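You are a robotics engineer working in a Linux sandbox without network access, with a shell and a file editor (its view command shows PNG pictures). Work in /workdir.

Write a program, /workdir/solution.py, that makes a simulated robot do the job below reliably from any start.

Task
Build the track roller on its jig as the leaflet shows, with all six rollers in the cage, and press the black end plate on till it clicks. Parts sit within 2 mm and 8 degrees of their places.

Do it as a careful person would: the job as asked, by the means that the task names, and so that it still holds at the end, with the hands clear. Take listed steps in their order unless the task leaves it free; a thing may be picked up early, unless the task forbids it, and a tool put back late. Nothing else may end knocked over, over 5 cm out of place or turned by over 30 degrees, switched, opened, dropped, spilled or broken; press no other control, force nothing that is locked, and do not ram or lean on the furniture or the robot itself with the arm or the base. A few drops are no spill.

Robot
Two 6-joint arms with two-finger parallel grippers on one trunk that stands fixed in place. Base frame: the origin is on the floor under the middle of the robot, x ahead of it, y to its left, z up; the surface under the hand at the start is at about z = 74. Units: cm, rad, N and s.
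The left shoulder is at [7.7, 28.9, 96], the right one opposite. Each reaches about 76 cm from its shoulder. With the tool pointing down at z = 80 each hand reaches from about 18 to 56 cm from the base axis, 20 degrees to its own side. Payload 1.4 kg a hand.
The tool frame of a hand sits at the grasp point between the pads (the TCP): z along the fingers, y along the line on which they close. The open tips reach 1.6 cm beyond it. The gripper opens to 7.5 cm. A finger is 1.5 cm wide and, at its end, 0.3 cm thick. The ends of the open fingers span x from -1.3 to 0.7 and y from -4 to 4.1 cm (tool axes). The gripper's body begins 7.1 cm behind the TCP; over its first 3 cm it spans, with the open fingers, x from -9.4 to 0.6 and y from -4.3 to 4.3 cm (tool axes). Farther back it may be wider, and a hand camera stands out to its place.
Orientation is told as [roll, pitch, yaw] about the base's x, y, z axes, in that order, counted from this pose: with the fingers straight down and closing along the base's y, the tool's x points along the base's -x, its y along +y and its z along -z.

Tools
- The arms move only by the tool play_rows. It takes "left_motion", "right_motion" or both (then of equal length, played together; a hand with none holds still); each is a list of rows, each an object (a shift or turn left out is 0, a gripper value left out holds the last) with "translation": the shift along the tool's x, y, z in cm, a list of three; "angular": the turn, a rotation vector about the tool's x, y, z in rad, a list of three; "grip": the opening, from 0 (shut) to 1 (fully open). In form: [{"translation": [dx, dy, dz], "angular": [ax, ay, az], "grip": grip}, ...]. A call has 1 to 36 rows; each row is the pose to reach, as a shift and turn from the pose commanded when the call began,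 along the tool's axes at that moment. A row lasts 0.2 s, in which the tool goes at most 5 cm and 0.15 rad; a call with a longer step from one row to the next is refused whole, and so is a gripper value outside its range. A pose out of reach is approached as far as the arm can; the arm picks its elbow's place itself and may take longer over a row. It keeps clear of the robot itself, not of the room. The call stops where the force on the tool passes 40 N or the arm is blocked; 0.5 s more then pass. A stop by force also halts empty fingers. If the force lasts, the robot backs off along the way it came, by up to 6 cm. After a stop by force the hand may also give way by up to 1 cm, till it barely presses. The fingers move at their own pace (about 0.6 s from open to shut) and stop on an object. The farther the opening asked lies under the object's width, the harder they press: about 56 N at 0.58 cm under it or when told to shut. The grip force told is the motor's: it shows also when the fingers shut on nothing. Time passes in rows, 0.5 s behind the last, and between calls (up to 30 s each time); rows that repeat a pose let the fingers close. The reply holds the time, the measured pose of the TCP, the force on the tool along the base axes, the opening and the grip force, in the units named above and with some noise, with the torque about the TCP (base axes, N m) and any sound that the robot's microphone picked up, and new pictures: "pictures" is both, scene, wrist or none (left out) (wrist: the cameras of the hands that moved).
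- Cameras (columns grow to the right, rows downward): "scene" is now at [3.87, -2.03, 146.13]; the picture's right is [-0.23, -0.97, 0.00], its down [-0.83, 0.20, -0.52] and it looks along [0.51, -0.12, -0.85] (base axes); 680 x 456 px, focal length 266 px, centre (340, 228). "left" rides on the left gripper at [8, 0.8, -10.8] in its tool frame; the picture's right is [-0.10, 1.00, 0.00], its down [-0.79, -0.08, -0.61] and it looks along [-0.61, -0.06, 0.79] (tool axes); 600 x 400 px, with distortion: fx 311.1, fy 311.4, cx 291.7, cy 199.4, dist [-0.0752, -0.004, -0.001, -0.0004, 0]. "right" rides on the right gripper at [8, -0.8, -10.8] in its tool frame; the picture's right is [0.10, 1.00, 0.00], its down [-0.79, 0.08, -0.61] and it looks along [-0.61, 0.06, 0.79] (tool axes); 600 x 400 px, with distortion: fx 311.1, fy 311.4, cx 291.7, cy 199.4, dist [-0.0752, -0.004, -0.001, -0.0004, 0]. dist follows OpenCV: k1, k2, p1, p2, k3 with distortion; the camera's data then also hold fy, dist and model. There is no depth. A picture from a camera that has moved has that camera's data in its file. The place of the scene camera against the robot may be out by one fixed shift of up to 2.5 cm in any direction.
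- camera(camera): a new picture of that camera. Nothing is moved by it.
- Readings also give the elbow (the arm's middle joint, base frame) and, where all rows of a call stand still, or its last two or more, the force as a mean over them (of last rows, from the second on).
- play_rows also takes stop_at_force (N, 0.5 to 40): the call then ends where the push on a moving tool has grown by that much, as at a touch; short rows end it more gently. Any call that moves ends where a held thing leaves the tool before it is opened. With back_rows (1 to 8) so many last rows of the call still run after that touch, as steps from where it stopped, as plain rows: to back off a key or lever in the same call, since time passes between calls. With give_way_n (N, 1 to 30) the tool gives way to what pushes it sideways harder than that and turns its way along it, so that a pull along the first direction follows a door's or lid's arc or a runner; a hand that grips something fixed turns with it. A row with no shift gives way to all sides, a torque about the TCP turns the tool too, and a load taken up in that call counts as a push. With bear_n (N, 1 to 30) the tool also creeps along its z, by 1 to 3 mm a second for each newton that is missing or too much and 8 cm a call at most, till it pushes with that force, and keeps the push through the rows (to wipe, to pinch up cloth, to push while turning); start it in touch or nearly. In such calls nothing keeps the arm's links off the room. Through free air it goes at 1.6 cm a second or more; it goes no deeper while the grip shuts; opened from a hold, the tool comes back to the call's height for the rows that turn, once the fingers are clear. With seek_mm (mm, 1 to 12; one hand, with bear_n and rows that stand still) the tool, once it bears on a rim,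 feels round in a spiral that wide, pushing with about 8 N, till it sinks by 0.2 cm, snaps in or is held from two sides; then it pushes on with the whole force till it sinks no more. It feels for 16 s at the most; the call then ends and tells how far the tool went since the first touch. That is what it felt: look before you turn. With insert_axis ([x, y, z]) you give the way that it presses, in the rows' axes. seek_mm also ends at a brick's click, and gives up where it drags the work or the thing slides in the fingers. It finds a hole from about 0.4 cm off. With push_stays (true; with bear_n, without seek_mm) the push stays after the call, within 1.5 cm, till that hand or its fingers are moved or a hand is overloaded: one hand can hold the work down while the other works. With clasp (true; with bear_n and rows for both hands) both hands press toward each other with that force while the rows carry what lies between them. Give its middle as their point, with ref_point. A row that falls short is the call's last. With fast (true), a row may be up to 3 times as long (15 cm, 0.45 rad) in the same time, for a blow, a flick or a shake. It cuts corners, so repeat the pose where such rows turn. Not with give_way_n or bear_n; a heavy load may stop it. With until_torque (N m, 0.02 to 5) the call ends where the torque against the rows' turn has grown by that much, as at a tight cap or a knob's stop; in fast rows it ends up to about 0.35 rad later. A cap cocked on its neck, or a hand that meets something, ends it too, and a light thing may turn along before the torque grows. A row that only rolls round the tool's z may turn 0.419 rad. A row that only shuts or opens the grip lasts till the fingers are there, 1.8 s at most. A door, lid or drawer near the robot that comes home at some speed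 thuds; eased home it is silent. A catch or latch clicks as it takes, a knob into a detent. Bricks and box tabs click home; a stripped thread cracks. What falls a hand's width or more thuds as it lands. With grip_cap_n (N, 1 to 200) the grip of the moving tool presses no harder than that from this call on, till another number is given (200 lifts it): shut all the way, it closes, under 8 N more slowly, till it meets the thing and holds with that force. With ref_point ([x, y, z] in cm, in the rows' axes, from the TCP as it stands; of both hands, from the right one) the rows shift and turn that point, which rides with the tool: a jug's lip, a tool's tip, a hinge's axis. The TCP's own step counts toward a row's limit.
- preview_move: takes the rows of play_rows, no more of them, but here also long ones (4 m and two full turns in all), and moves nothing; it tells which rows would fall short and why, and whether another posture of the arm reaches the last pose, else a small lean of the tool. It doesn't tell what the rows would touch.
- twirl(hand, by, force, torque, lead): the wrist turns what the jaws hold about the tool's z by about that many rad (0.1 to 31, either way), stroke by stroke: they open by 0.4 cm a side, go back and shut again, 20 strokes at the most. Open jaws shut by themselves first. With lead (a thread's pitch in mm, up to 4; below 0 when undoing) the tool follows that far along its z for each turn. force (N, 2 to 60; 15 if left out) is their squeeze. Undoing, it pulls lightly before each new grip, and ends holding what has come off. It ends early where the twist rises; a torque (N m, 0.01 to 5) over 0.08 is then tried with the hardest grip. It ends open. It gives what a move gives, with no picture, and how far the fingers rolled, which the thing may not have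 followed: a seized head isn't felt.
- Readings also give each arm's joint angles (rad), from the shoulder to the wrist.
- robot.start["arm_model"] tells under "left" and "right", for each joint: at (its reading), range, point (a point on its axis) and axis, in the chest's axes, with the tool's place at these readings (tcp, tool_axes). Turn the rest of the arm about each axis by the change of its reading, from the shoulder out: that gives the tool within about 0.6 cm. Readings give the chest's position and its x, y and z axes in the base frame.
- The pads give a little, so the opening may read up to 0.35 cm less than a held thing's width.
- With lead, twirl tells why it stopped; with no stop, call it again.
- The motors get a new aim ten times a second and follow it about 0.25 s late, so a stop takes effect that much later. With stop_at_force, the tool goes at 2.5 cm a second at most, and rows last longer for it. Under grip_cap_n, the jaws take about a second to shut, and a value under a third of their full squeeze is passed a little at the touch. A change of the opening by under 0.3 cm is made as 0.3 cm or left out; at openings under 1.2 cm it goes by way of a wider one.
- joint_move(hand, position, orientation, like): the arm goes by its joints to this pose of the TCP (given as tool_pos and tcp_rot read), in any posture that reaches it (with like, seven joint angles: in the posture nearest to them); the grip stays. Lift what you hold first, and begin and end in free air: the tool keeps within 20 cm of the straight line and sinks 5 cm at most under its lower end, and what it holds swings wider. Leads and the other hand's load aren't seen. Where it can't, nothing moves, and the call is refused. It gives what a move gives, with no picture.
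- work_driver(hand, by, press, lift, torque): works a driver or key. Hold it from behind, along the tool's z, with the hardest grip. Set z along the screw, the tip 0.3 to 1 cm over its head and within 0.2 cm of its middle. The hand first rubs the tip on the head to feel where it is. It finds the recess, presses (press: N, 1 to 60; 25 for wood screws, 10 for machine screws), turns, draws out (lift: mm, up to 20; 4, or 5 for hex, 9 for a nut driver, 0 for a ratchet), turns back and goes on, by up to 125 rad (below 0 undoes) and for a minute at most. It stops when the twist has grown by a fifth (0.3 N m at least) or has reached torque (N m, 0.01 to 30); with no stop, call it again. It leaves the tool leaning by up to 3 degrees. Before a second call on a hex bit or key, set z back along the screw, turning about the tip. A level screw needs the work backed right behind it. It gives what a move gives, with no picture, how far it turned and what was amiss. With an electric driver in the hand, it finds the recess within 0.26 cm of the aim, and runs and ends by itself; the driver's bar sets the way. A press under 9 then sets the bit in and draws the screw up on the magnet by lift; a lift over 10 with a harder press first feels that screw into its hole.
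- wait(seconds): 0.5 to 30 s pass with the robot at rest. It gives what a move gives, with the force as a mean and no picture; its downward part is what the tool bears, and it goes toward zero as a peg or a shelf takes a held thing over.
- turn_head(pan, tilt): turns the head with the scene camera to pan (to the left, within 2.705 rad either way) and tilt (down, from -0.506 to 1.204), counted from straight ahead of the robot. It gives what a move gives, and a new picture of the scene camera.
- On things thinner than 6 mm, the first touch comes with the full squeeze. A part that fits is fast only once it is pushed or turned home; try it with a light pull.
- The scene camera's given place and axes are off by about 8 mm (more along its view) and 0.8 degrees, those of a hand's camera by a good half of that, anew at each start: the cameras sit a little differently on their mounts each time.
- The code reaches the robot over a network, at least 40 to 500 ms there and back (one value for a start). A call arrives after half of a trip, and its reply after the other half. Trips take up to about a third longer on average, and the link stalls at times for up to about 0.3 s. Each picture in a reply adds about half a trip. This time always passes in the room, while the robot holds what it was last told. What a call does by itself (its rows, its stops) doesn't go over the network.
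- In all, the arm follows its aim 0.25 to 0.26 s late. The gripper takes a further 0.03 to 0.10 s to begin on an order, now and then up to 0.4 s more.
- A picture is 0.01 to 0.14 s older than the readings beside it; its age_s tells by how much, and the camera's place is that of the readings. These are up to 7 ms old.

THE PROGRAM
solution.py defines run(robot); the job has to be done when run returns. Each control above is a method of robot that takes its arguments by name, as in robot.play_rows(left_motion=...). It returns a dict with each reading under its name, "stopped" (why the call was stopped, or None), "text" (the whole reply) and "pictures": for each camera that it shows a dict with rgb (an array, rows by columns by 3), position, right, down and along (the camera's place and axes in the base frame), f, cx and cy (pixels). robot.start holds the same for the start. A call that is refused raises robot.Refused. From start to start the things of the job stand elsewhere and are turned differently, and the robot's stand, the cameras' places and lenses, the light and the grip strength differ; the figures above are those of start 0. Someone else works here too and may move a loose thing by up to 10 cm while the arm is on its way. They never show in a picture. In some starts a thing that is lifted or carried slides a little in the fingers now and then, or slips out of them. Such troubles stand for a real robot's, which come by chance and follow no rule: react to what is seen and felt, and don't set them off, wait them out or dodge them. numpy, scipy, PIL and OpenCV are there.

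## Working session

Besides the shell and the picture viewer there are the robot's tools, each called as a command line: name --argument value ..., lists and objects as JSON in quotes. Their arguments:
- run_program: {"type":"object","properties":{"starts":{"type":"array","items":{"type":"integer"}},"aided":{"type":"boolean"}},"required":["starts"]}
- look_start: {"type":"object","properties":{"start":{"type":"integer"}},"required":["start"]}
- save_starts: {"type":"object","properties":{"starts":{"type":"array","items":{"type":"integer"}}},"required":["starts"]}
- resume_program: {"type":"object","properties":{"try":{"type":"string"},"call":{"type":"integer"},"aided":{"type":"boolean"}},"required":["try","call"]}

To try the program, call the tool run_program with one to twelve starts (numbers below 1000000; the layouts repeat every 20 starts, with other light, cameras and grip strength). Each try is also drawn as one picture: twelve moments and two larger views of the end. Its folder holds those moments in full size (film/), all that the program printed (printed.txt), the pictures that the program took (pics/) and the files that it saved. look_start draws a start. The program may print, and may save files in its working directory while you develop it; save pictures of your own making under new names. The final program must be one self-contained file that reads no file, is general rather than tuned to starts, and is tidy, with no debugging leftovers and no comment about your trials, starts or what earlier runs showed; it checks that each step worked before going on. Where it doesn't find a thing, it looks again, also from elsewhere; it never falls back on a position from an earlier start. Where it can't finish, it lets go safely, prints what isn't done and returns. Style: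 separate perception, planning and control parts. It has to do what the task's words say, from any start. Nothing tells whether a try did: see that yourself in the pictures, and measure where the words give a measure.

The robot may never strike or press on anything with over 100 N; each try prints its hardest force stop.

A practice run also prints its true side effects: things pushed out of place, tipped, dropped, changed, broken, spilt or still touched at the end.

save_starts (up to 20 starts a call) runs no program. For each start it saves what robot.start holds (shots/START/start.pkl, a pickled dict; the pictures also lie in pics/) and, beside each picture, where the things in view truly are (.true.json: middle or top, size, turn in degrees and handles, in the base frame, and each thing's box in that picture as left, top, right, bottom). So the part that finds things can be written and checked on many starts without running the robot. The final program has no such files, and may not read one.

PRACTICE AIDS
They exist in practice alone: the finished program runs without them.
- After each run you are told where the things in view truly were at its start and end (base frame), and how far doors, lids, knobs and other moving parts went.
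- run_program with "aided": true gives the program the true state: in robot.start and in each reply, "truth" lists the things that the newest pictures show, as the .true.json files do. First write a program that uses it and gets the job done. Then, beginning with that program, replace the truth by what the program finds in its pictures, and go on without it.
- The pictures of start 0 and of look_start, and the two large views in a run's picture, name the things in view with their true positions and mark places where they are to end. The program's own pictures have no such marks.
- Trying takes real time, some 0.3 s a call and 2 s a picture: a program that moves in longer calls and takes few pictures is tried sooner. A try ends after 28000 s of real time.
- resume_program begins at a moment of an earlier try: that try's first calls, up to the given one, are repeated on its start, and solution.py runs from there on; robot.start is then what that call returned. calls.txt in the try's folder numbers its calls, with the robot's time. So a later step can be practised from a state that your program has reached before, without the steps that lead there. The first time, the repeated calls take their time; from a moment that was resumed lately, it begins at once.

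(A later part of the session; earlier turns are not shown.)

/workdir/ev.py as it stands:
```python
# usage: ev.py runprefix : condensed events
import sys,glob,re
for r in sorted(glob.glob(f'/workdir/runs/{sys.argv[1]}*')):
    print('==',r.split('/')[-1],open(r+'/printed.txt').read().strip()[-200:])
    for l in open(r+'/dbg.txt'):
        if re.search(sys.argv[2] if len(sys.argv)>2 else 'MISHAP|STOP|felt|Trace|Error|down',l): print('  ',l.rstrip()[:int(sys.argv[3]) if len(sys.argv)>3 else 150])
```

run_program --starts '[1804,1884,1904,1844,1924,1864,2104,2124]' --aided true

```text
start 1804: the program ran to its end; ended at 1168 s after 465 calls; force stops 0; side effects: none; picture: runs/049_start1804/film.png
truly, at the start (base frame, cm): flanged inner race middle [44.1, -28.2, 75.8], turned -156.0 degrees; brass cage middle [42.4, 4.7, 74.9], turned 153.0 degrees; steel tyre middle [33.3, 3.5, 75.2], turned 74.0 degrees; bearing roller middle [51.2, -17.0, 75.0], turned 131.0 degrees; bearing roller middle [32.1, -27.2, 75.0], turned -135.0 degrees; bearing roller middle [50.4, -0.2, 75.0], turned 174.0 degrees; bearing roller middle [46.1, -20.5, 75.0], turned 173.0 degrees; bearing roller middle [24.6, 0.1, 75.0], turned -124.0 degrees; black end plate middle [45.3, -13.0, 74.4], turned -12.0 degrees; roller block middle [32.3, -20.0, 74.6], turned -90.0 degrees; green steel type middle [34.9, -35.3, 77.0], turned -90.0 degrees; purple steel type middle [39.7, -35.3, 77.0], turned -90.0 degrees; red steel type middle [34.9, -39.7, 77.0], turned 0.0 degrees; type block middle [37.3, -37.5, 75.1], turned -90.0 degrees; white steel type middle [39.7, -39.7, 77.0], turned -180.0 degrees; blue hose plug middle [32.9, 26.4, 74.7], turned -180.0 degrees
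truly, at the end (base frame, cm): flanged inner race middle [33.8, -6.5, 77.8], turned -116.0 degrees; steel tyre middle [33.7, -6.6, 77.7], turned 54.0 degrees; bearing roller middle [33.7, -8.3, 77.8], turned 87.0 degrees; black end plate middle [33.8, -6.5, 79.3], turned 7.0 degrees; red hose plug middle [28.4, 41.9, 74.7], turned -180.0 degrees; red steel type middle [34.9, -39.7, 77.0], turned 0.0 degrees; green steel type middle [34.9, -35.3, 77.0], turned -90.0 degrees; white steel type middle [39.7, -39.7, 77.0], turned -180.0 degrees; green hose plug middle [23.9, 28.9, 74.7], turned -180.0 degrees; type block middle [37.3, -37.5, 75.1], turned -90.0 degrees; yellow hose plug middle [37.4, 39.9, 74.7], turned -180.0 degrees; purple steel type middle [39.7, -35.3, 77.0], turned -90.0 degrees; blue steel type middle [34.9, -66.3, 77.0], turned 0.0 degrees; blue hose plug middle [32.9, 26.4, 74.7], turned -180.0 degrees; brass wedge middle [45.8, -58.0, 77.2], turned -90.0 degrees; yellow steel type middle [39.7, -66.3, 77.0], turned -90.0 degrees
The track roller is built.

start 1884: the program ran to its end; ended at 1346 s after 487 calls; force stops 0; side effects: none; picture: runs/049_start1884/film.png
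truly, at the start (base frame, cm): flanged inner race middle [44.1, -28.2, 75.8], turned -156.0 degrees; brass cage middle [42.4, 4.7, 74.9], turned 153.0 degrees; steel tyre middle [33.3, 3.5, 75.2], turned 74.0 degrees; bearing roller middle [16.6, -13.6, 75.0], turned 175.0 degrees; bearing roller middle [51.2, -17.0, 75.0], turned 131.0 degrees; bearing roller middle [32.1, -27.2, 75.0], turned -135.0 degrees; bearing roller middle [50.4, -0.2, 75.0], turned 174.0 degrees; bearing roller middle [46.1, -20.5, 75.0], turned 173.0 degrees; bearing roller middle [24.6, 0.1, 75.0], turned -124.0 degrees; black end plate middle [45.3, -13.0, 74.4], turned -12.0 degrees; green steel type middle [34.9, -35.3, 77.0], turned -90.0 degrees; roller block middle [32.3, -20.0, 74.6], turned -90.0 degrees; purple steel type middle [39.7, -35.3, 77.0], turned -90.0 degrees; red steel type middle [34.9, -39.7, 77.0], turned 0.0 degrees; white steel type middle [39.7, -39.7, 77.0], turned -180.0 degrees; type block middle [37.3, -37.5, 75.1], turned -90.0 degrees
truly, at the end (base frame, cm): flanged inner race middle [33.8, -6.5, 77.8], turned -116.0 degrees; brass cage middle [33.8, -6.5, 77.4], turned 150.0 degrees; steel tyre middle [33.8, -6.5, 77.7], turned 56.0 degrees; bearing roller middle [32.3, -7.3, 77.8], turned 104.0 degrees; bearing roller middle [35.3, -5.6, 77.8], turned -130.0 degrees; bearing roller middle [35.2, -7.3, 77.8], turned 105.0 degrees; bearing roller middle [33.8, -8.2, 77.8], turned -56.0 degrees; bearing roller middle [32.3, -5.6, 77.8], turned 32.0 degrees; bearing roller middle [33.7, -4.7, 77.8], turned -124.0 degrees; black end plate middle [33.8, -6.5, 79.3], turned 8.0 degrees; red hose plug middle [28.4, 41.9, 74.7], turned -180.0 degrees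; red steel type middle [34.9, -39.7, 77.0], turned 0.0 degrees; green steel type middle [34.9, -35.3, 77.0], turned -90.0 degrees; white steel type middle [39.7, -39.7, 77.0], turned -180.0 degrees; green hose plug middle [23.9, 28.9, 74.7], turned -180.0 degrees; type block middle [37.3, -37.5, 75.1], turned -90.0 degrees
The track roller is built.

start 1904: the program ran to its end; ended at 1215 s after 439 calls; force stops 0; side effects: none; picture: runs/049_start1904/film.png
truly, at the start (base frame, cm): flanged inner race middle [44.1, -28.2, 75.8], turned -156.0 degrees; brass cage middle [42.4, 4.7, 74.9], turned 153.0 degrees; steel tyre middle [33.3, 3.5, 75.2], turned 74.0 degrees; bearing roller middle [51.2, -17.0, 75.0], turned 131.0 degrees; bearing roller middle [32.1, -27.2, 75.0], turned -135.0 degrees; bearing roller middle [50.4, -0.2, 75.0], turned 174.0 degrees; bearing roller middle [46.1, -20.5, 75.0], turned 173.0 degrees; bearing roller middle [24.6, 0.1, 75.0], turned -124.0 degrees; black end plate middle [45.3, -13.0, 74.4], turned -12.0 degrees; roller block middle [32.3, -20.0, 74.6], turned -90.0 degrees; green steel type middle [34.9, -35.3, 77.0], turned -90.0 degrees; purple steel type middle [39.7, -35.3, 77.0], turned -90.0 degrees; blue hose plug middle [32.9, 26.4, 74.7], turned -180.0 degrees; red steel type middle [34.9, -39.7, 77.0], turned 0.0 degrees; type block middle [37.3, -37.5, 75.1], turned -90.0 degrees; white steel type middle [39.7, -39.7, 77.0], turned -180.0 degrees
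truly, at the end (base frame, cm): flanged inner race middle [33.8, -6.5, 77.8], turned -115.0 degrees; brass cage middle [33.8, -6.5, 77.4], turned 151.0 degrees; steel tyre middle [33.7, -6.5, 77.7], turned 55.0 degrees; bearing roller middle [33.8, -8.2, 77.8], turned 84.0 degrees; bearing roller middle [32.3, -5.6, 77.8], turned -8.0 degrees; bearing roller middle [35.2, -7.4, 77.8], turned 105.0 degrees; bearing roller middle [32.3, -7.4, 77.8], turned -55.0 degrees; bearing roller middle [35.2, -5.7, 77.8], turned -88.0 degrees; bearing roller middle [33.7, -4.9, 77.8], turned -110.0 degrees; black end plate middle [33.8, -6.5, 79.3], turned 8.0 degrees; red hose plug middle [28.4, 41.9, 74.7], turned -180.0 degrees; red steel type middle [34.9, -39.7, 77.0], turned 0.0 degrees; green steel type middle [34.9, -35.3, 77.0], turned -90.0 degrees; white steel type middle [39.7, -39.7, 77.0], turned -180.0 degrees; green hose plug middle [23.9, 28.9, 74.7], turned -180.0 degrees; type block middle [37.3, -37.5, 75.1], turned -90.0 degrees
The track roller is built.

start 1844: the program ran to its end; ended at 1874 s after 665 calls; force stops 0; side effects: none; picture: runs/049_start1844/film.png
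truly, at the start (base frame, cm): flanged inner race middle [44.1, -28.2, 75.8], turned -156.0 degrees; brass cage middle [42.4, 4.7, 74.9], turned 153.0 degrees; steel tyre middle [33.3, 3.5, 75.2], turned 74.0 degrees; bearing roller middle [51.2, -17.0, 75.0], turned 131.0 degrees; bearing roller middle [32.1, -27.2, 75.0], turned -135.0 degrees; bearing roller middle [50.4, -0.2, 75.0], turned 174.0 degrees; bearing roller middle [46.1, -20.5, 75.0], turned 173.0 degrees; bearing roller middle [24.6, 0.1, 75.0], turned -124.0 degrees; black end plate middle [45.3, -13.0, 74.4], turned -12.0 degrees; blue hose plug middle [32.9, 26.4, 74.7], turned -180.0 degrees; roller block middle [32.3, -20.0, 74.6], turned -90.0 degrees; green hose plug middle [23.9, 28.9, 74.7], turned -180.0 degrees; green steel type middle [34.9, -35.3, 77.0], turned -90.0 degrees; purple steel type middle [39.7, -35.3, 77.0], turned -90.0 degrees; red steel type middle [34.9, -39.7, 77.0], turned 0.0 degrees; type block middle [37.3, -37.5, 75.1], turned -90.0 degrees
truly, at the end (base frame, cm): flanged inner race middle [33.8, -6.5, 77.8], turned -116.0 degrees; steel tyre middle [33.8, -6.5, 77.7], turned 54.0 degrees; bearing roller middle [33.7, -8.2, 77.8], turned 45.0 degrees; black end plate middle [33.8, -6.5, 79.3], turned 8.0 degrees; red hose plug middle [28.4, 41.9, 74.7], turned -180.0 degrees; red steel type middle [34.9, -39.7, 77.0], turned 0.0 degrees; green steel type middle [34.9, -35.3, 77.0], turned -90.0 degrees; white steel type middle [39.7, -39.7, 77.0], turned -180.0 degrees; green hose plug middle [23.9, 28.9, 74.7], turned -180.0 degrees; type block middle [37.3, -37.5, 75.1], turned -90.0 degrees; yellow hose plug middle [37.4, 39.9, 74.7], turned -180.0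 degrees; purple steel type middle [39.7, -35.3, 77.0], turned -90.0 degrees; blue steel type middle [34.9, -66.3, 77.0], turned 0.0 degrees; blue hose plug middle [32.9, 26.4, 74.7], turned -180.0 degrees; brass wedge middle [45.8, -58.0, 77.2], turned -90.0 degrees; yellow steel type middle [39.7, -66.3, 77.0], turned -90.0 degrees
The track roller is built.

start 1924: the program ran to its end; ended at 1217 s after 459 calls; force stops 0; side effects: none; picture: runs/049_start1924/film.png
truly, at the start (base frame, cm): flanged inner race middle [44.1, -28.2, 75.8], turned -156.0 degrees; brass cage middle [42.4, 4.7, 74.9], turned 153.0 degrees; steel tyre middle [33.3, 3.5, 75.2], turned 74.0 degrees; bearing roller middle [16.6, -13.6, 75.0], turned 175.0 degrees; bearing roller middle [51.2, -17.0, 75.0], turned 131.0 degrees; bearing roller middle [32.1, -27.2, 75.0], turned -135.0 degrees; bearing roller middle [50.4, -0.2, 75.0], turned 174.0 degrees; bearing roller middle [46.1, -20.5, 75.0], turned 173.0 degrees; bearing roller middle [24.6, 0.1, 75.0], turned -124.0 degrees; black end plate middle [45.3, -13.0, 74.4], turned -12.0 degrees; roller block middle [32.3, -20.0, 74.6], turned -90.0 degrees; green steel type middle [34.9, -35.3, 77.0], turned -90.0 degrees; purple steel type middle [39.7, -35.3, 77.0], turned -90.0 degrees; red steel type middle [34.9, -39.7, 77.0], turned 0.0 degrees; type block middle [37.3, -37.5, 75.1], turned -90.0 degrees; white steel type middle [39.7, -39.7, 77.0], turned -180.0 degrees
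truly, at the end (base frame, cm): steel tyre middle [33.9, -6.5, 77.7], turned 56.0 degrees; bearing roller middle [33.8, -8.2, 77.8], turned 100.0 degrees; black end plate middle [33.8, -6.5, 79.3], turned 8.0 degrees; red hose plug middle [28.4, 41.9, 74.7], turned -180.0 degrees; red steel type middle [34.9, -39.7, 77.0], turned 0.0 degrees; green steel type middle [34.9, -35.3, 77.0], turned -90.0 degrees; white steel type middle [39.7, -39.7, 77.0], turned -180.0 degrees; green hose plug middle [23.9, 28.9, 74.7], turned -180.0 degrees; type block middle [37.3, -37.5, 75.1], turned -90.0 degrees; yellow hose plug middle [37.4, 39.9, 74.7], turned -180.0 degrees; purple steel type middle [39.7, -35.3, 77.0], turned -90.0 degrees; blue steel type middle [34.9, -66.3, 77.0], turned 0.0 degrees; blue hose plug middle [32.9, 26.4, 74.7], turned -180.0 degrees; brass wedge middle [45.8, -58.0, 77.2], turned -90.0 degrees; yellow steel type middle [39.7, -66.3, 77.0], turned -90.0 degrees; orange steel type middle [34.9, -70.7, 77.0], turned -90.0 degrees
The track roller is built.

start 1864: the program ran to its end; ended at 1491 s after 514 calls; force stops 0; side effects: none; picture: runs/049_start1864/film.png
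truly, at the start (base frame, cm): flanged inner race middle [44.1, -28.2, 75.8], turned -156.0 degrees; brass cage middle [42.4, 4.7, 74.9], turned 153.0 degrees; steel tyre middle [33.3, 3.5, 75.2], turned 74.0 degrees; bearing roller middle [51.2, -17.0, 75.0], turned 131.0 degrees; bearing roller middle [32.1, -27.2, 75.0], turned -135.0 degrees; bearing roller middle [50.4, -0.2, 75.0], turned 174.0 degrees; bearing roller middle [46.1, -20.5, 75.0], turned 173.0 degrees; bearing roller middle [24.6, 0.1, 75.0], turned -124.0 degrees; black end plate middle [45.3, -13.0, 74.4], turned -12.0 degrees; roller block middle [32.3, -20.0, 74.6], turned -90.0 degrees; green steel type middle [34.9, -35.3, 77.0], turned -90.0 degrees; purple steel type middle [39.7, -35.3, 77.0], turned -90.0 degrees; red steel type middle [34.9, -39.7, 77.0], turned 0.0 degrees; type block middle [37.3, -37.5, 75.1], turned -90.0 degrees; white steel type middle [39.7, -39.7, 77.0], turned -180.0 degrees; blue hose plug middle [32.9, 26.4, 74.7], turned -180.0 degrees
truly, at the end (base frame, cm): flanged inner race middle [33.8, -6.5, 77.8], turned -116.0 degrees; steel tyre middle [33.7, -6.5, 77.7], turned 53.0 degrees; bearing roller middle [33.7, -8.2, 77.8], turned 83.0 degrees; black end plate middle [33.8, -6.5, 79.3], turned 7.0 degrees; red hose plug middle [28.4, 41.9, 74.7], turned -180.0 degrees; red steel type middle [34.9, -39.7, 77.0], turned 0.0 degrees; green steel type middle [34.9, -35.3, 77.0], turned -90.0 degrees; white steel type middle [39.7, -39.7, 77.0], turned -180.0 degrees; green hose plug middle [23.9, 28.9, 74.7], turned -180.0 degrees; type block middle [37.3, -37.5, 75.1], turned -90.0 degrees; purple steel type middle [39.7, -35.3, 77.0], turned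 -90.0 degrees; yellow hose plug middle [37.4, 39.9, 74.7], turned -180.0 degrees; blue steel type middle [34.9, -66.3, 77.0], turned 0.0 degrees; blue hose plug middle [32.9, 26.4, 74.7], turned -180.0 degrees; brass wedge middle [45.8, -58.0, 77.2], turned -90.0 degrees; yellow steel type middle [39.7, -66.3, 77.0], turned -90.0 degrees
The track roller is built.

start 2104: the program ran to its end; ended at 1310 s after 486 calls; force stops 0; side effects: none; picture: runs/049_start2104/film.png
truly, at the start (base frame, cm): flanged inner race middle [44.1, -28.2, 75.8], turned -156.0 degrees; brass cage middle [42.4, 4.7, 74.9], turned 153.0 degrees; steel tyre middle [33.3, 3.5, 75.2], turned 74.0 degrees; bearing roller middle [51.2, -17.0, 75.0], turned 131.0 degrees; bearing roller middle [32.1, -27.2, 75.0], turned -135.0 degrees; bearing roller middle [50.4, -0.2, 75.0], turned 174.0 degrees; bearing roller middle [46.1, -20.5, 75.0], turned 173.0 degrees; bearing roller middle [24.6, 0.1, 75.0], turned -124.0 degrees; black end plate middle [45.3, -13.0, 74.4], turned -12.0 degrees; roller block middle [32.3, -20.0, 74.6], turned -90.0 degrees; green steel type middle [34.9, -35.3, 77.0], turned -90.0 degrees; purple steel type middle [39.7, -35.3, 77.0], turned -90.0 degrees; red steel type middle [34.9, -39.7, 77.0], turned 0.0 degrees; type block middle [37.3, -37.5, 75.1], turned -90.0 degrees; white steel type middle [39.7, -39.7, 77.0], turned -180.0 degrees; blue hose plug middle [32.9, 26.4, 74.7], turned -180.0 degrees
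truly, at the end (base frame, cm): flanged inner race middle [33.8, -6.5, 77.8], turned -116.0 degrees; brass cage middle [33.8, -6.5, 77.4], turned 149.0 degrees; steel tyre middle [33.7, -6.6, 77.7], turned 53.0 degrees; bearing roller middle [35.2, -5.8, 77.8], turned -131.0 degrees; bearing roller middle [35.2, -7.4, 77.8], turned 104.0 degrees; bearing roller middle [33.8, -4.9, 77.8], turned -29.0 degrees; bearing roller middle [32.3, -7.3, 77.8], turned 165.0 degrees; black end plate middle [33.8, -6.5, 79.3], turned 7.0 degrees; red hose plug middle [28.4, 41.9, 74.7], turned -180.0 degrees; red steel type middle [34.9, -39.7, 77.0], turned 0.0 degrees; green steel type middle [34.9, -35.3, 77.0], turned -90.0 degrees; white steel type middle [39.7, -39.7, 77.0], turned -180.0 degrees; green hose plug middle [23.9, 28.9, 74.7], turned -180.0 degrees; type block middle [37.3, -37.5, 75.1], turned -90.0 degrees; yellow hose plug middle [37.4, 39.9, 74.7], turned -180.0 degrees; purple steel type middle [39.7, -35.3, 77.0], turned -90.0 degrees
The track roller is built.

start 2124: the program ran to its end; ended at 1182 s after 455 calls; force stops 0; side effects: none; picture: runs/049_start2124/film.png
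truly, at the start (base frame, cm): flanged inner race middle [44.1, -28.2, 75.8], turned -156.0 degrees; brass cage middle [42.4, 4.7, 74.9], turned 153.0 degrees; steel tyre middle [33.3, 3.5, 75.2], turned 74.0 degrees; bearing roller middle [16.6, -13.6, 75.0], turned 175.0 degrees; bearing roller middle [51.2, -17.0, 75.0], turned 131.0 degrees; bearing roller middle [32.1, -27.2, 75.0], turned -135.0 degrees; bearing roller middle [50.4, -0.2, 75.0], turned 174.0 degrees; bearing roller middle [46.1, -20.5, 75.0], turned 173.0 degrees; bearing roller middle [24.6, 0.1, 75.0], turned -124.0 degrees; black end plate middle [45.3, -13.0, 74.4], turned -12.0 degrees; roller block middle [32.3, -20.0, 74.6], turned -90.0 degrees; green steel type middle [34.9, -35.3, 77.0], turned -90.0 degrees; purple steel type middle [39.7, -35.3, 77.0], turned -90.0 degrees; red steel type middle [34.9, -39.7, 77.0], turned 0.0 degrees; type block middle [37.3, -37.5, 75.1], turned -90.0 degrees; white steel type middle [39.7, -39.7, 77.0], turned -180.0 degrees
truly, at the end (base frame, cm): flanged inner race middle [33.8, -6.5, 77.8], turned -116.0 degrees; brass cage middle [33.8, -6.5, 77.4], turned 150.0 degrees; steel tyre middle [33.7, -6.6, 77.7], turned 54.0 degrees; bearing roller middle [33.8, -8.3, 77.8], turned 88.0 degrees; bearing roller middle [32.2, -5.7, 77.8], turned -10.0 degrees; bearing roller middle [35.3, -7.4, 77.8], turned 109.0 degrees; bearing roller middle [32.3, -7.4, 77.8], turned -55.0 degrees; bearing roller middle [35.2, -5.7, 77.8], turned -87.0 degrees; bearing roller middle [33.7, -4.8, 77.8], turned -115.0 degrees; black end plate middle [33.8, -6.5, 79.3], turned 8.0 degrees; red hose plug middle [28.4, 41.9, 74.7], turned -180.0 degrees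; red steel type middle [34.9, -39.7, 77.0], turned 0.0 degrees; green steel type middle [34.9, -35.3, 77.0], turned -90.0 degrees; white steel type middle [39.7, -39.7, 77.0], turned -180.0 degrees; green hose plug middle [23.9, 28.9, 74.7], turned -180.0 degrees; type block middle [37.3, -37.5, 75.1], turned -90.0 degrees
The track roller is built.
```

```bash
cd /workdir && python ev.py 049 'TAKE.*\[ *1[3-8]\.|MISHAP|STOPPED|RESCUE|SHOVE|TURN|CENTRE' 150; python tol.py 049 2>&1 | tail -20
```

```text
== 049_start1804 The track roller is built.
   318 MISHAP the roller is no longer there
   325 TAKE roller [15.0 -14.8 74.0] right 8.50 [0.0 -33.0] [280.0 -33.0]
== 049_start1844 The track roller is built.
   368 TAKE roller [15.4 -13.2 74.0] right 8.50 [0.0 -33.0] [270.0 -33.0]
   379 STOPPED stopped in row 20 (right hand): the held thing left the tool; the commanded pose is now the measured one
   379 MISHAP the roller left the fingers
   492 RESCUE fallen roller right shut 1.89 [-1.6 -0.0 3.6]
   504 TAKE fallen roller [44.5 -25.2 74.0] right 4.00 [350.3 -17.0] [15.0 55.0]
== 049_start1864 The track roller is built.
   409 TAKE roller [16.6 -14.9 74.0] right 8.50 [0.0 -33.0] [270.0 -33.0]
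== 049_start1884 The track roller is built.
   336 TAKE roller [17.0 -12.1 74.0] left 10.40 [10.0 -33.0] [220.0 -33.0]
   363 MISHAP the left arm was stopped: out of reach
   371 TAKE roller [16.8 -12.7 74.0] right 6.70 [0.0 -33.0] [340.0 -33.0]
== 049_start1904 The track roller is built.
   273 TAKE roller [14.9 -13.0 74.0] right 7.80 [0.0 -33.0] [270.0 -33.0]
== 049_start1924 The track roller is built.
   338 TAKE roller [16.7 -15.2 74.0] right 8.40 [0.0 -33.0] [280.0 -33.0]
   388 CENTRE 5.87 2.14 -0.39
== 049_start2104 The track roller is built.
   347 TAKE roller [18.4 -12.0 74.0] right 8.00 [0.0 -33.0] [270.0 -33.0]
== 049_start2124 The track roller is built.
   320 TAKE roller [16.7 -13.9 74.0] right 7.90 [0.0 -33.0] [270.0 -33.0]
049_start1804 463 466 cage turn -1.0 cage off 0.10 tyre off 0.14 roller vs jig 0.17 vs cage turn 0.16 vs cage 0.14 tilt 0
049_start1844 663 666 cage turn -1.0 cage off 0.00 tyre off 0.00 roller vs jig 0.11 vs cage turn 0.09 vs cage 0.09 tilt 0
049_start1864 512 515 cage turn -1.0 cage off 0.00 tyre off 0.10 roller vs jig 0.18 vs cage turn 0.16 vs cage 0.16 tilt 0
049_start1884 485 488 cage turn 0.0 cage off 0.00 tyre off 0.00 roller vs jig 0.17 vs cage turn 0.17 vs cage 0.17 tilt 0
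049_start1904 437 440 cage turn 1.0 cage off 0.00 tyre off 0.10 roller vs jig 0.12 vs cage turn 0.11 vs cage 0.11 tilt 0
049_start1924 403 460 cage turn 0.0 cage off 0.00 tyre off 0.00 roller vs jig 0.07 vs cage turn 0.07 vs cage 0.07 tilt 0
049_start2104 457 487 cage turn -1.0 cage off 0.10 tyre off 0.14 roller vs jig 0.17 vs cage turn 0.15 vs cage 0.12 tilt 0
049_start2124 453 456 cage turn 0.0 cage off 0.00 tyre off 0.14 roller vs jig 0.17 vs cage turn 0.17 vs cage 0.17 tilt 0
```

```bash
cd /workdir && cat t85.py; grep -n "" runs/049_start1884/printed.txt | sed -n 1,400p | grep -n -A30 "TAKE roller \[17.0" | cut -c1-200 | head -50; python t85.py 049_start1884 left 336 368 260 2>&1 | tail -40
```

```text
from lib import *
L=load(sys.argv[1]); side=sys.argv[2]; K=Kinematics(L[0],side)
for n in range(int(sys.argv[3]),int(sys.argv[4])):
    d=L[n]; rows=d['kw'].get(side+'_motion',[])
    t=[l for l in d['text'].splitlines() if 'reach' in l or 'short' in l or 'clear' in l or 'itself' in l]
    print(n,len(rows),np.round(rows[-1]['translation'],1) if rows else '',d[side+'_tool_pos'],readq(K,d,side).round(2),d[side+'_elbow'],d['stopped'],(t[0][:int(sys.argv[5])] if t else ''))
336 0  [18.46, 47.36, 102.01] [ 0.96 -0.18  1.57  1.6   0.01 -0.01] [4.38, 27.81, 122.01] None 
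337 36 [ 52.1 -36.   11.9] [20.3, -13.63, 83.41] [-0.99  1.17  0.57  1.64  0.54 -1.05] [20.41, 8.01, 106.3] None 
338 3 [-0.9  0.5  1.6] [20.26, -13.86, 82.31] [-1.    1.2   0.56  1.62  0.55 -1.05] [20.51, 7.7, 105.69] None 
339 3 [0. 0. 0.] [20.28, -13.95, 82.09] [-1.    1.2   0.57  1.61  0.55 -1.06] [20.51, 7.7, 105.69] None 
340 15 [0.2 0.3 2.4] [18.66, -13.15, 77.96] [-1.02  1.19  0.75  1.44  0.54 -1.09] [19.99, 7.4, 105.73] None 
341 1 [-0.  0.  0.] [18.66, -13.17, 77.96] [-1.02  1.19  0.75  1.44  0.54 -1.09] [19.99, 7.4, 105.73] None 
342 19 [ 1.2 -0.5 -0.2] [18.36, -13.69, 79.51] [-1.03  1.18  0.72  1.48  0.55 -1.09] [19.59, 7.4, 106.1] None left hand out of reach, approached as far as the arm can: row 17 (row 17: the arm would meet the robot's body; short by 0.5 cm and 0.0 rad)
343 18 [0.1 0.  0.8] [18.48, -13.91, 79.67] [-1.03  1.18  0.7   1.48  0.55 -1.09] [19.59, 7.4, 106.1] None left hand out of reach, approached as far as the arm can: row 16 (row 16: the arm would meet the robot's body; short by 0.4 cm and 0.0 rad)
344 18 [0.  0.1 0.5] [18.37, -13.69, 79.4] [-1.03  1.19  0.71  1.49  0.55 -1.09] [19.69, 7.41, 106.01] None left hand out of reach, approached as far as the arm can: row 17 (row 17: the arm would meet the robot's body; short by 0.6 cm and 0.0 rad)
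345 18 [0.1 0.  0.4] [18.38, -13.73, 79.42] [-1.03  1.17  0.73  1.47  0.55 -1.1 ] [19.6, 7.41, 106.21] None left hand out of reach, approached as far as the arm can: row 17 (row 17: the arm would meet the robot's body; short by 0.4 cm and 0.0 rad)
346 18 [0.1 0.  0.4] [18.38, -13.72, 79.44] [-1.03  1.18  0.71  1.48  0.55 -1.09] [19.59, 7.4, 106.02] None left hand out of reach, approached as far as the arm can: row 17 (row 17: the arm would meet the robot's body; short by 0.4 cm and 0.0 rad)
347 1 [ 0. -0. -0.] [18.39, -13.74, 79.47] [-1.03  1.18  0.71  1.48  0.55 -1.09] [19.59, 7.4, 106.02] None 
348 18 [0.  0.  0.4] [18.44, -13.84, 79.49] [-1.03  1.18  0.7   1.48  0.55 -1.09] [19.7, 7.41, 106.0] None left hand out of reach, approached as far as the arm can: row 17 (row 17: the arm would meet the robot's body; short by 0.4 cm and 0.0 rad)
349 18 [0.1 0.2 0.8] [18.37, -13.77, 79.58] [-1.03  1.17  0.73  1.47  0.55 -1.1 ] [19.6, 7.49, 106.3] None left hand out of reach, approached as far as the arm can: row 16 (row 16: the arm would meet the robot's body; short by 0.6 cm and 0.0 rad)
350 18 [-0.   0.1  0.4] [18.41, -13.86, 79.62] [-1.03  1.18  0.71  1.48  0.55 -1.09] [19.59, 7.41, 106.19] None left hand out of reach, approached as far as the arm can: row 17 (row 17: the arm would meet the robot's body; short by 0.4 cm and 0.0 rad)
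351 18 [-0.   0.1  0.5] [18.41, -13.75, 79.33] [-1.03  1.19  0.71  1.48  0.55 -1.1 ] [19.71, 7.38, 105.91] None left hand out of reach, approached as far as the arm can: row 17 (row 17: the arm would meet the robot's body; short by 0.3 cm and 0.0 rad)
352 18 [0.1 0.1 0.4] [18.35, -13.73, 79.44] [-1.03  1.18  0.72  1.48  0.55 -1.09] [19.62, 7.39, 106.1] None left hand out of reach, approached as far as the arm can: row 17 (row 17: the arm would meet the robot's body; short by 0.5 cm and 0.0 rad)
353 1 [ 0.  0. -0.] [18.35, -13.75, 79.44] [-1.03  1.18  0.72  1.47  0.55 -1.09] [19.62, 7.39, 106.1] None 
354 18 [0.  0.  0.4] [18.41, -13.84, 79.54] [-1.03  1.18  0.71  1.48  0.55 -1.09] [19.62, 7.39, 106.1] None left hand out of reach, approached as far as the arm can: row 17 (row 17: the arm would meet the robot's body; short by 0.3 cm and 0.0 rad)
355 18 [0.  0.2 0.9] [18.35, -13.75, 79.35] [-1.03  1.18  0.72  1.47  0.55 -1.1 ] [19.62, 7.39, 106.1] None left hand out of reach, approached as far as the arm can: row 16 (row 16: the arm would meet the robot's body; short by 0.6 cm and 0.0 rad)
356 18 [0.1 0.  0.3] [18.42, -13.71, 79.43] [-1.03  1.18  0.72  1.48  0.55 -1.1 ] [19.72, 7.41, 106.1] None left hand out of reach, approached as far as the arm can: row 17 (row 17: the arm would meet the robot's body; short by 0.4 cm and 0.0 rad)
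357 18 [0.1 0.  0.4] [18.44, -13.8, 79.57] [-1.03  1.18  0.71  1.48  0.55 -1.09] [19.61, 7.41, 106.1] None left hand out of reach, approached as far as the arm can: row 17 (row 17: the arm would meet the robot's body; short by 0.4 cm and 0.0 rad)
358 18 [0.  0.1 0.5] [18.44, -13.91, 79.69] [-1.03  1.18  0.71  1.48  0.55 -1.09] [19.61, 7.41, 106.1] None left hand out of reach, approached as far as the arm can: row 17 (row 17: the arm would meet the robot's body; short by 0.5 cm and 0.0 rad)
359 1 [0. 0. 0.] [18.44, -13.92, 79.69] [-1.03  1.18  0.7   1.48  0.55 -1.09] [19.61, 7.41, 106.1] None 
360 18 [-0.   0.1  0.5] [18.37, -13.65, 79.28] [-1.03  1.18  0.72  1.47  0.55 -1.1 ] [19.61, 7.41, 106.1] None left hand out of reach, approached as far as the arm can: row 17 (row 17: the arm would meet the robot's body; short by 0.4 cm and 0.0 rad)
361 18 [ 0.2 -0.   0.7] [18.38, -13.76, 79.51] [-1.03  1.18  0.72  1.47  0.55 -1.1 ] [19.61, 7.41, 106.1] None left hand out of reach, approached as far as the arm can: row 16 (row 16: the arm would meet the robot's body; short by 0.5 cm and 0.0 rad)
362 18 [0.  0.1 0.4] [18.41, -13.8, 79.5] [-1.03  1.18  0.72  1.48  0.55 -1.09] [19.61, 7.41, 106.1] None left hand out of reach, approached as far as the arm can: row 17 (row 17: the arm would meet the robot's body; short by 0.4 cm and 0.0 rad)
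363 18 [0.  0.1 0.4] [18.42, -13.81, 79.61] [-1.03  1.19  0.7   1.49  0.55 -1.09] [19.7, 7.42, 105.99] None left hand out of reach, approached as far as the arm can: row 17 (row 17: the arm would meet the robot's body; short by 0.5 cm and 0.0 rad)
364 6 [-0.4  0.1 -2.4] [19.27, -13.89, 81.99] [-1.01  1.18  0.61  1.6   0.55 -1.07] [19.99, 7.58, 106.0] None 
365 36 [ 6.6  1.7 -7.3] [17.98, -11.72, 91.36] [-1.3   0.88  0.58  1.73  0.19  0.91] [11.99, 8.47, 112.9] None 
366 13 [-3.9  0.9 -1.5] [16.57, -15.46, 93.24] [-1.43  0.75  0.74  1.62  0.02  1.74] [8.79, 10.3, 115.41] None 
367 3 [0. 0. 0.] [16.58, -15.46, 93.23] [-1.43  0.75  0.75  1.62  0.02  1.75] [8.79, 10.3, 115.41] None 
```

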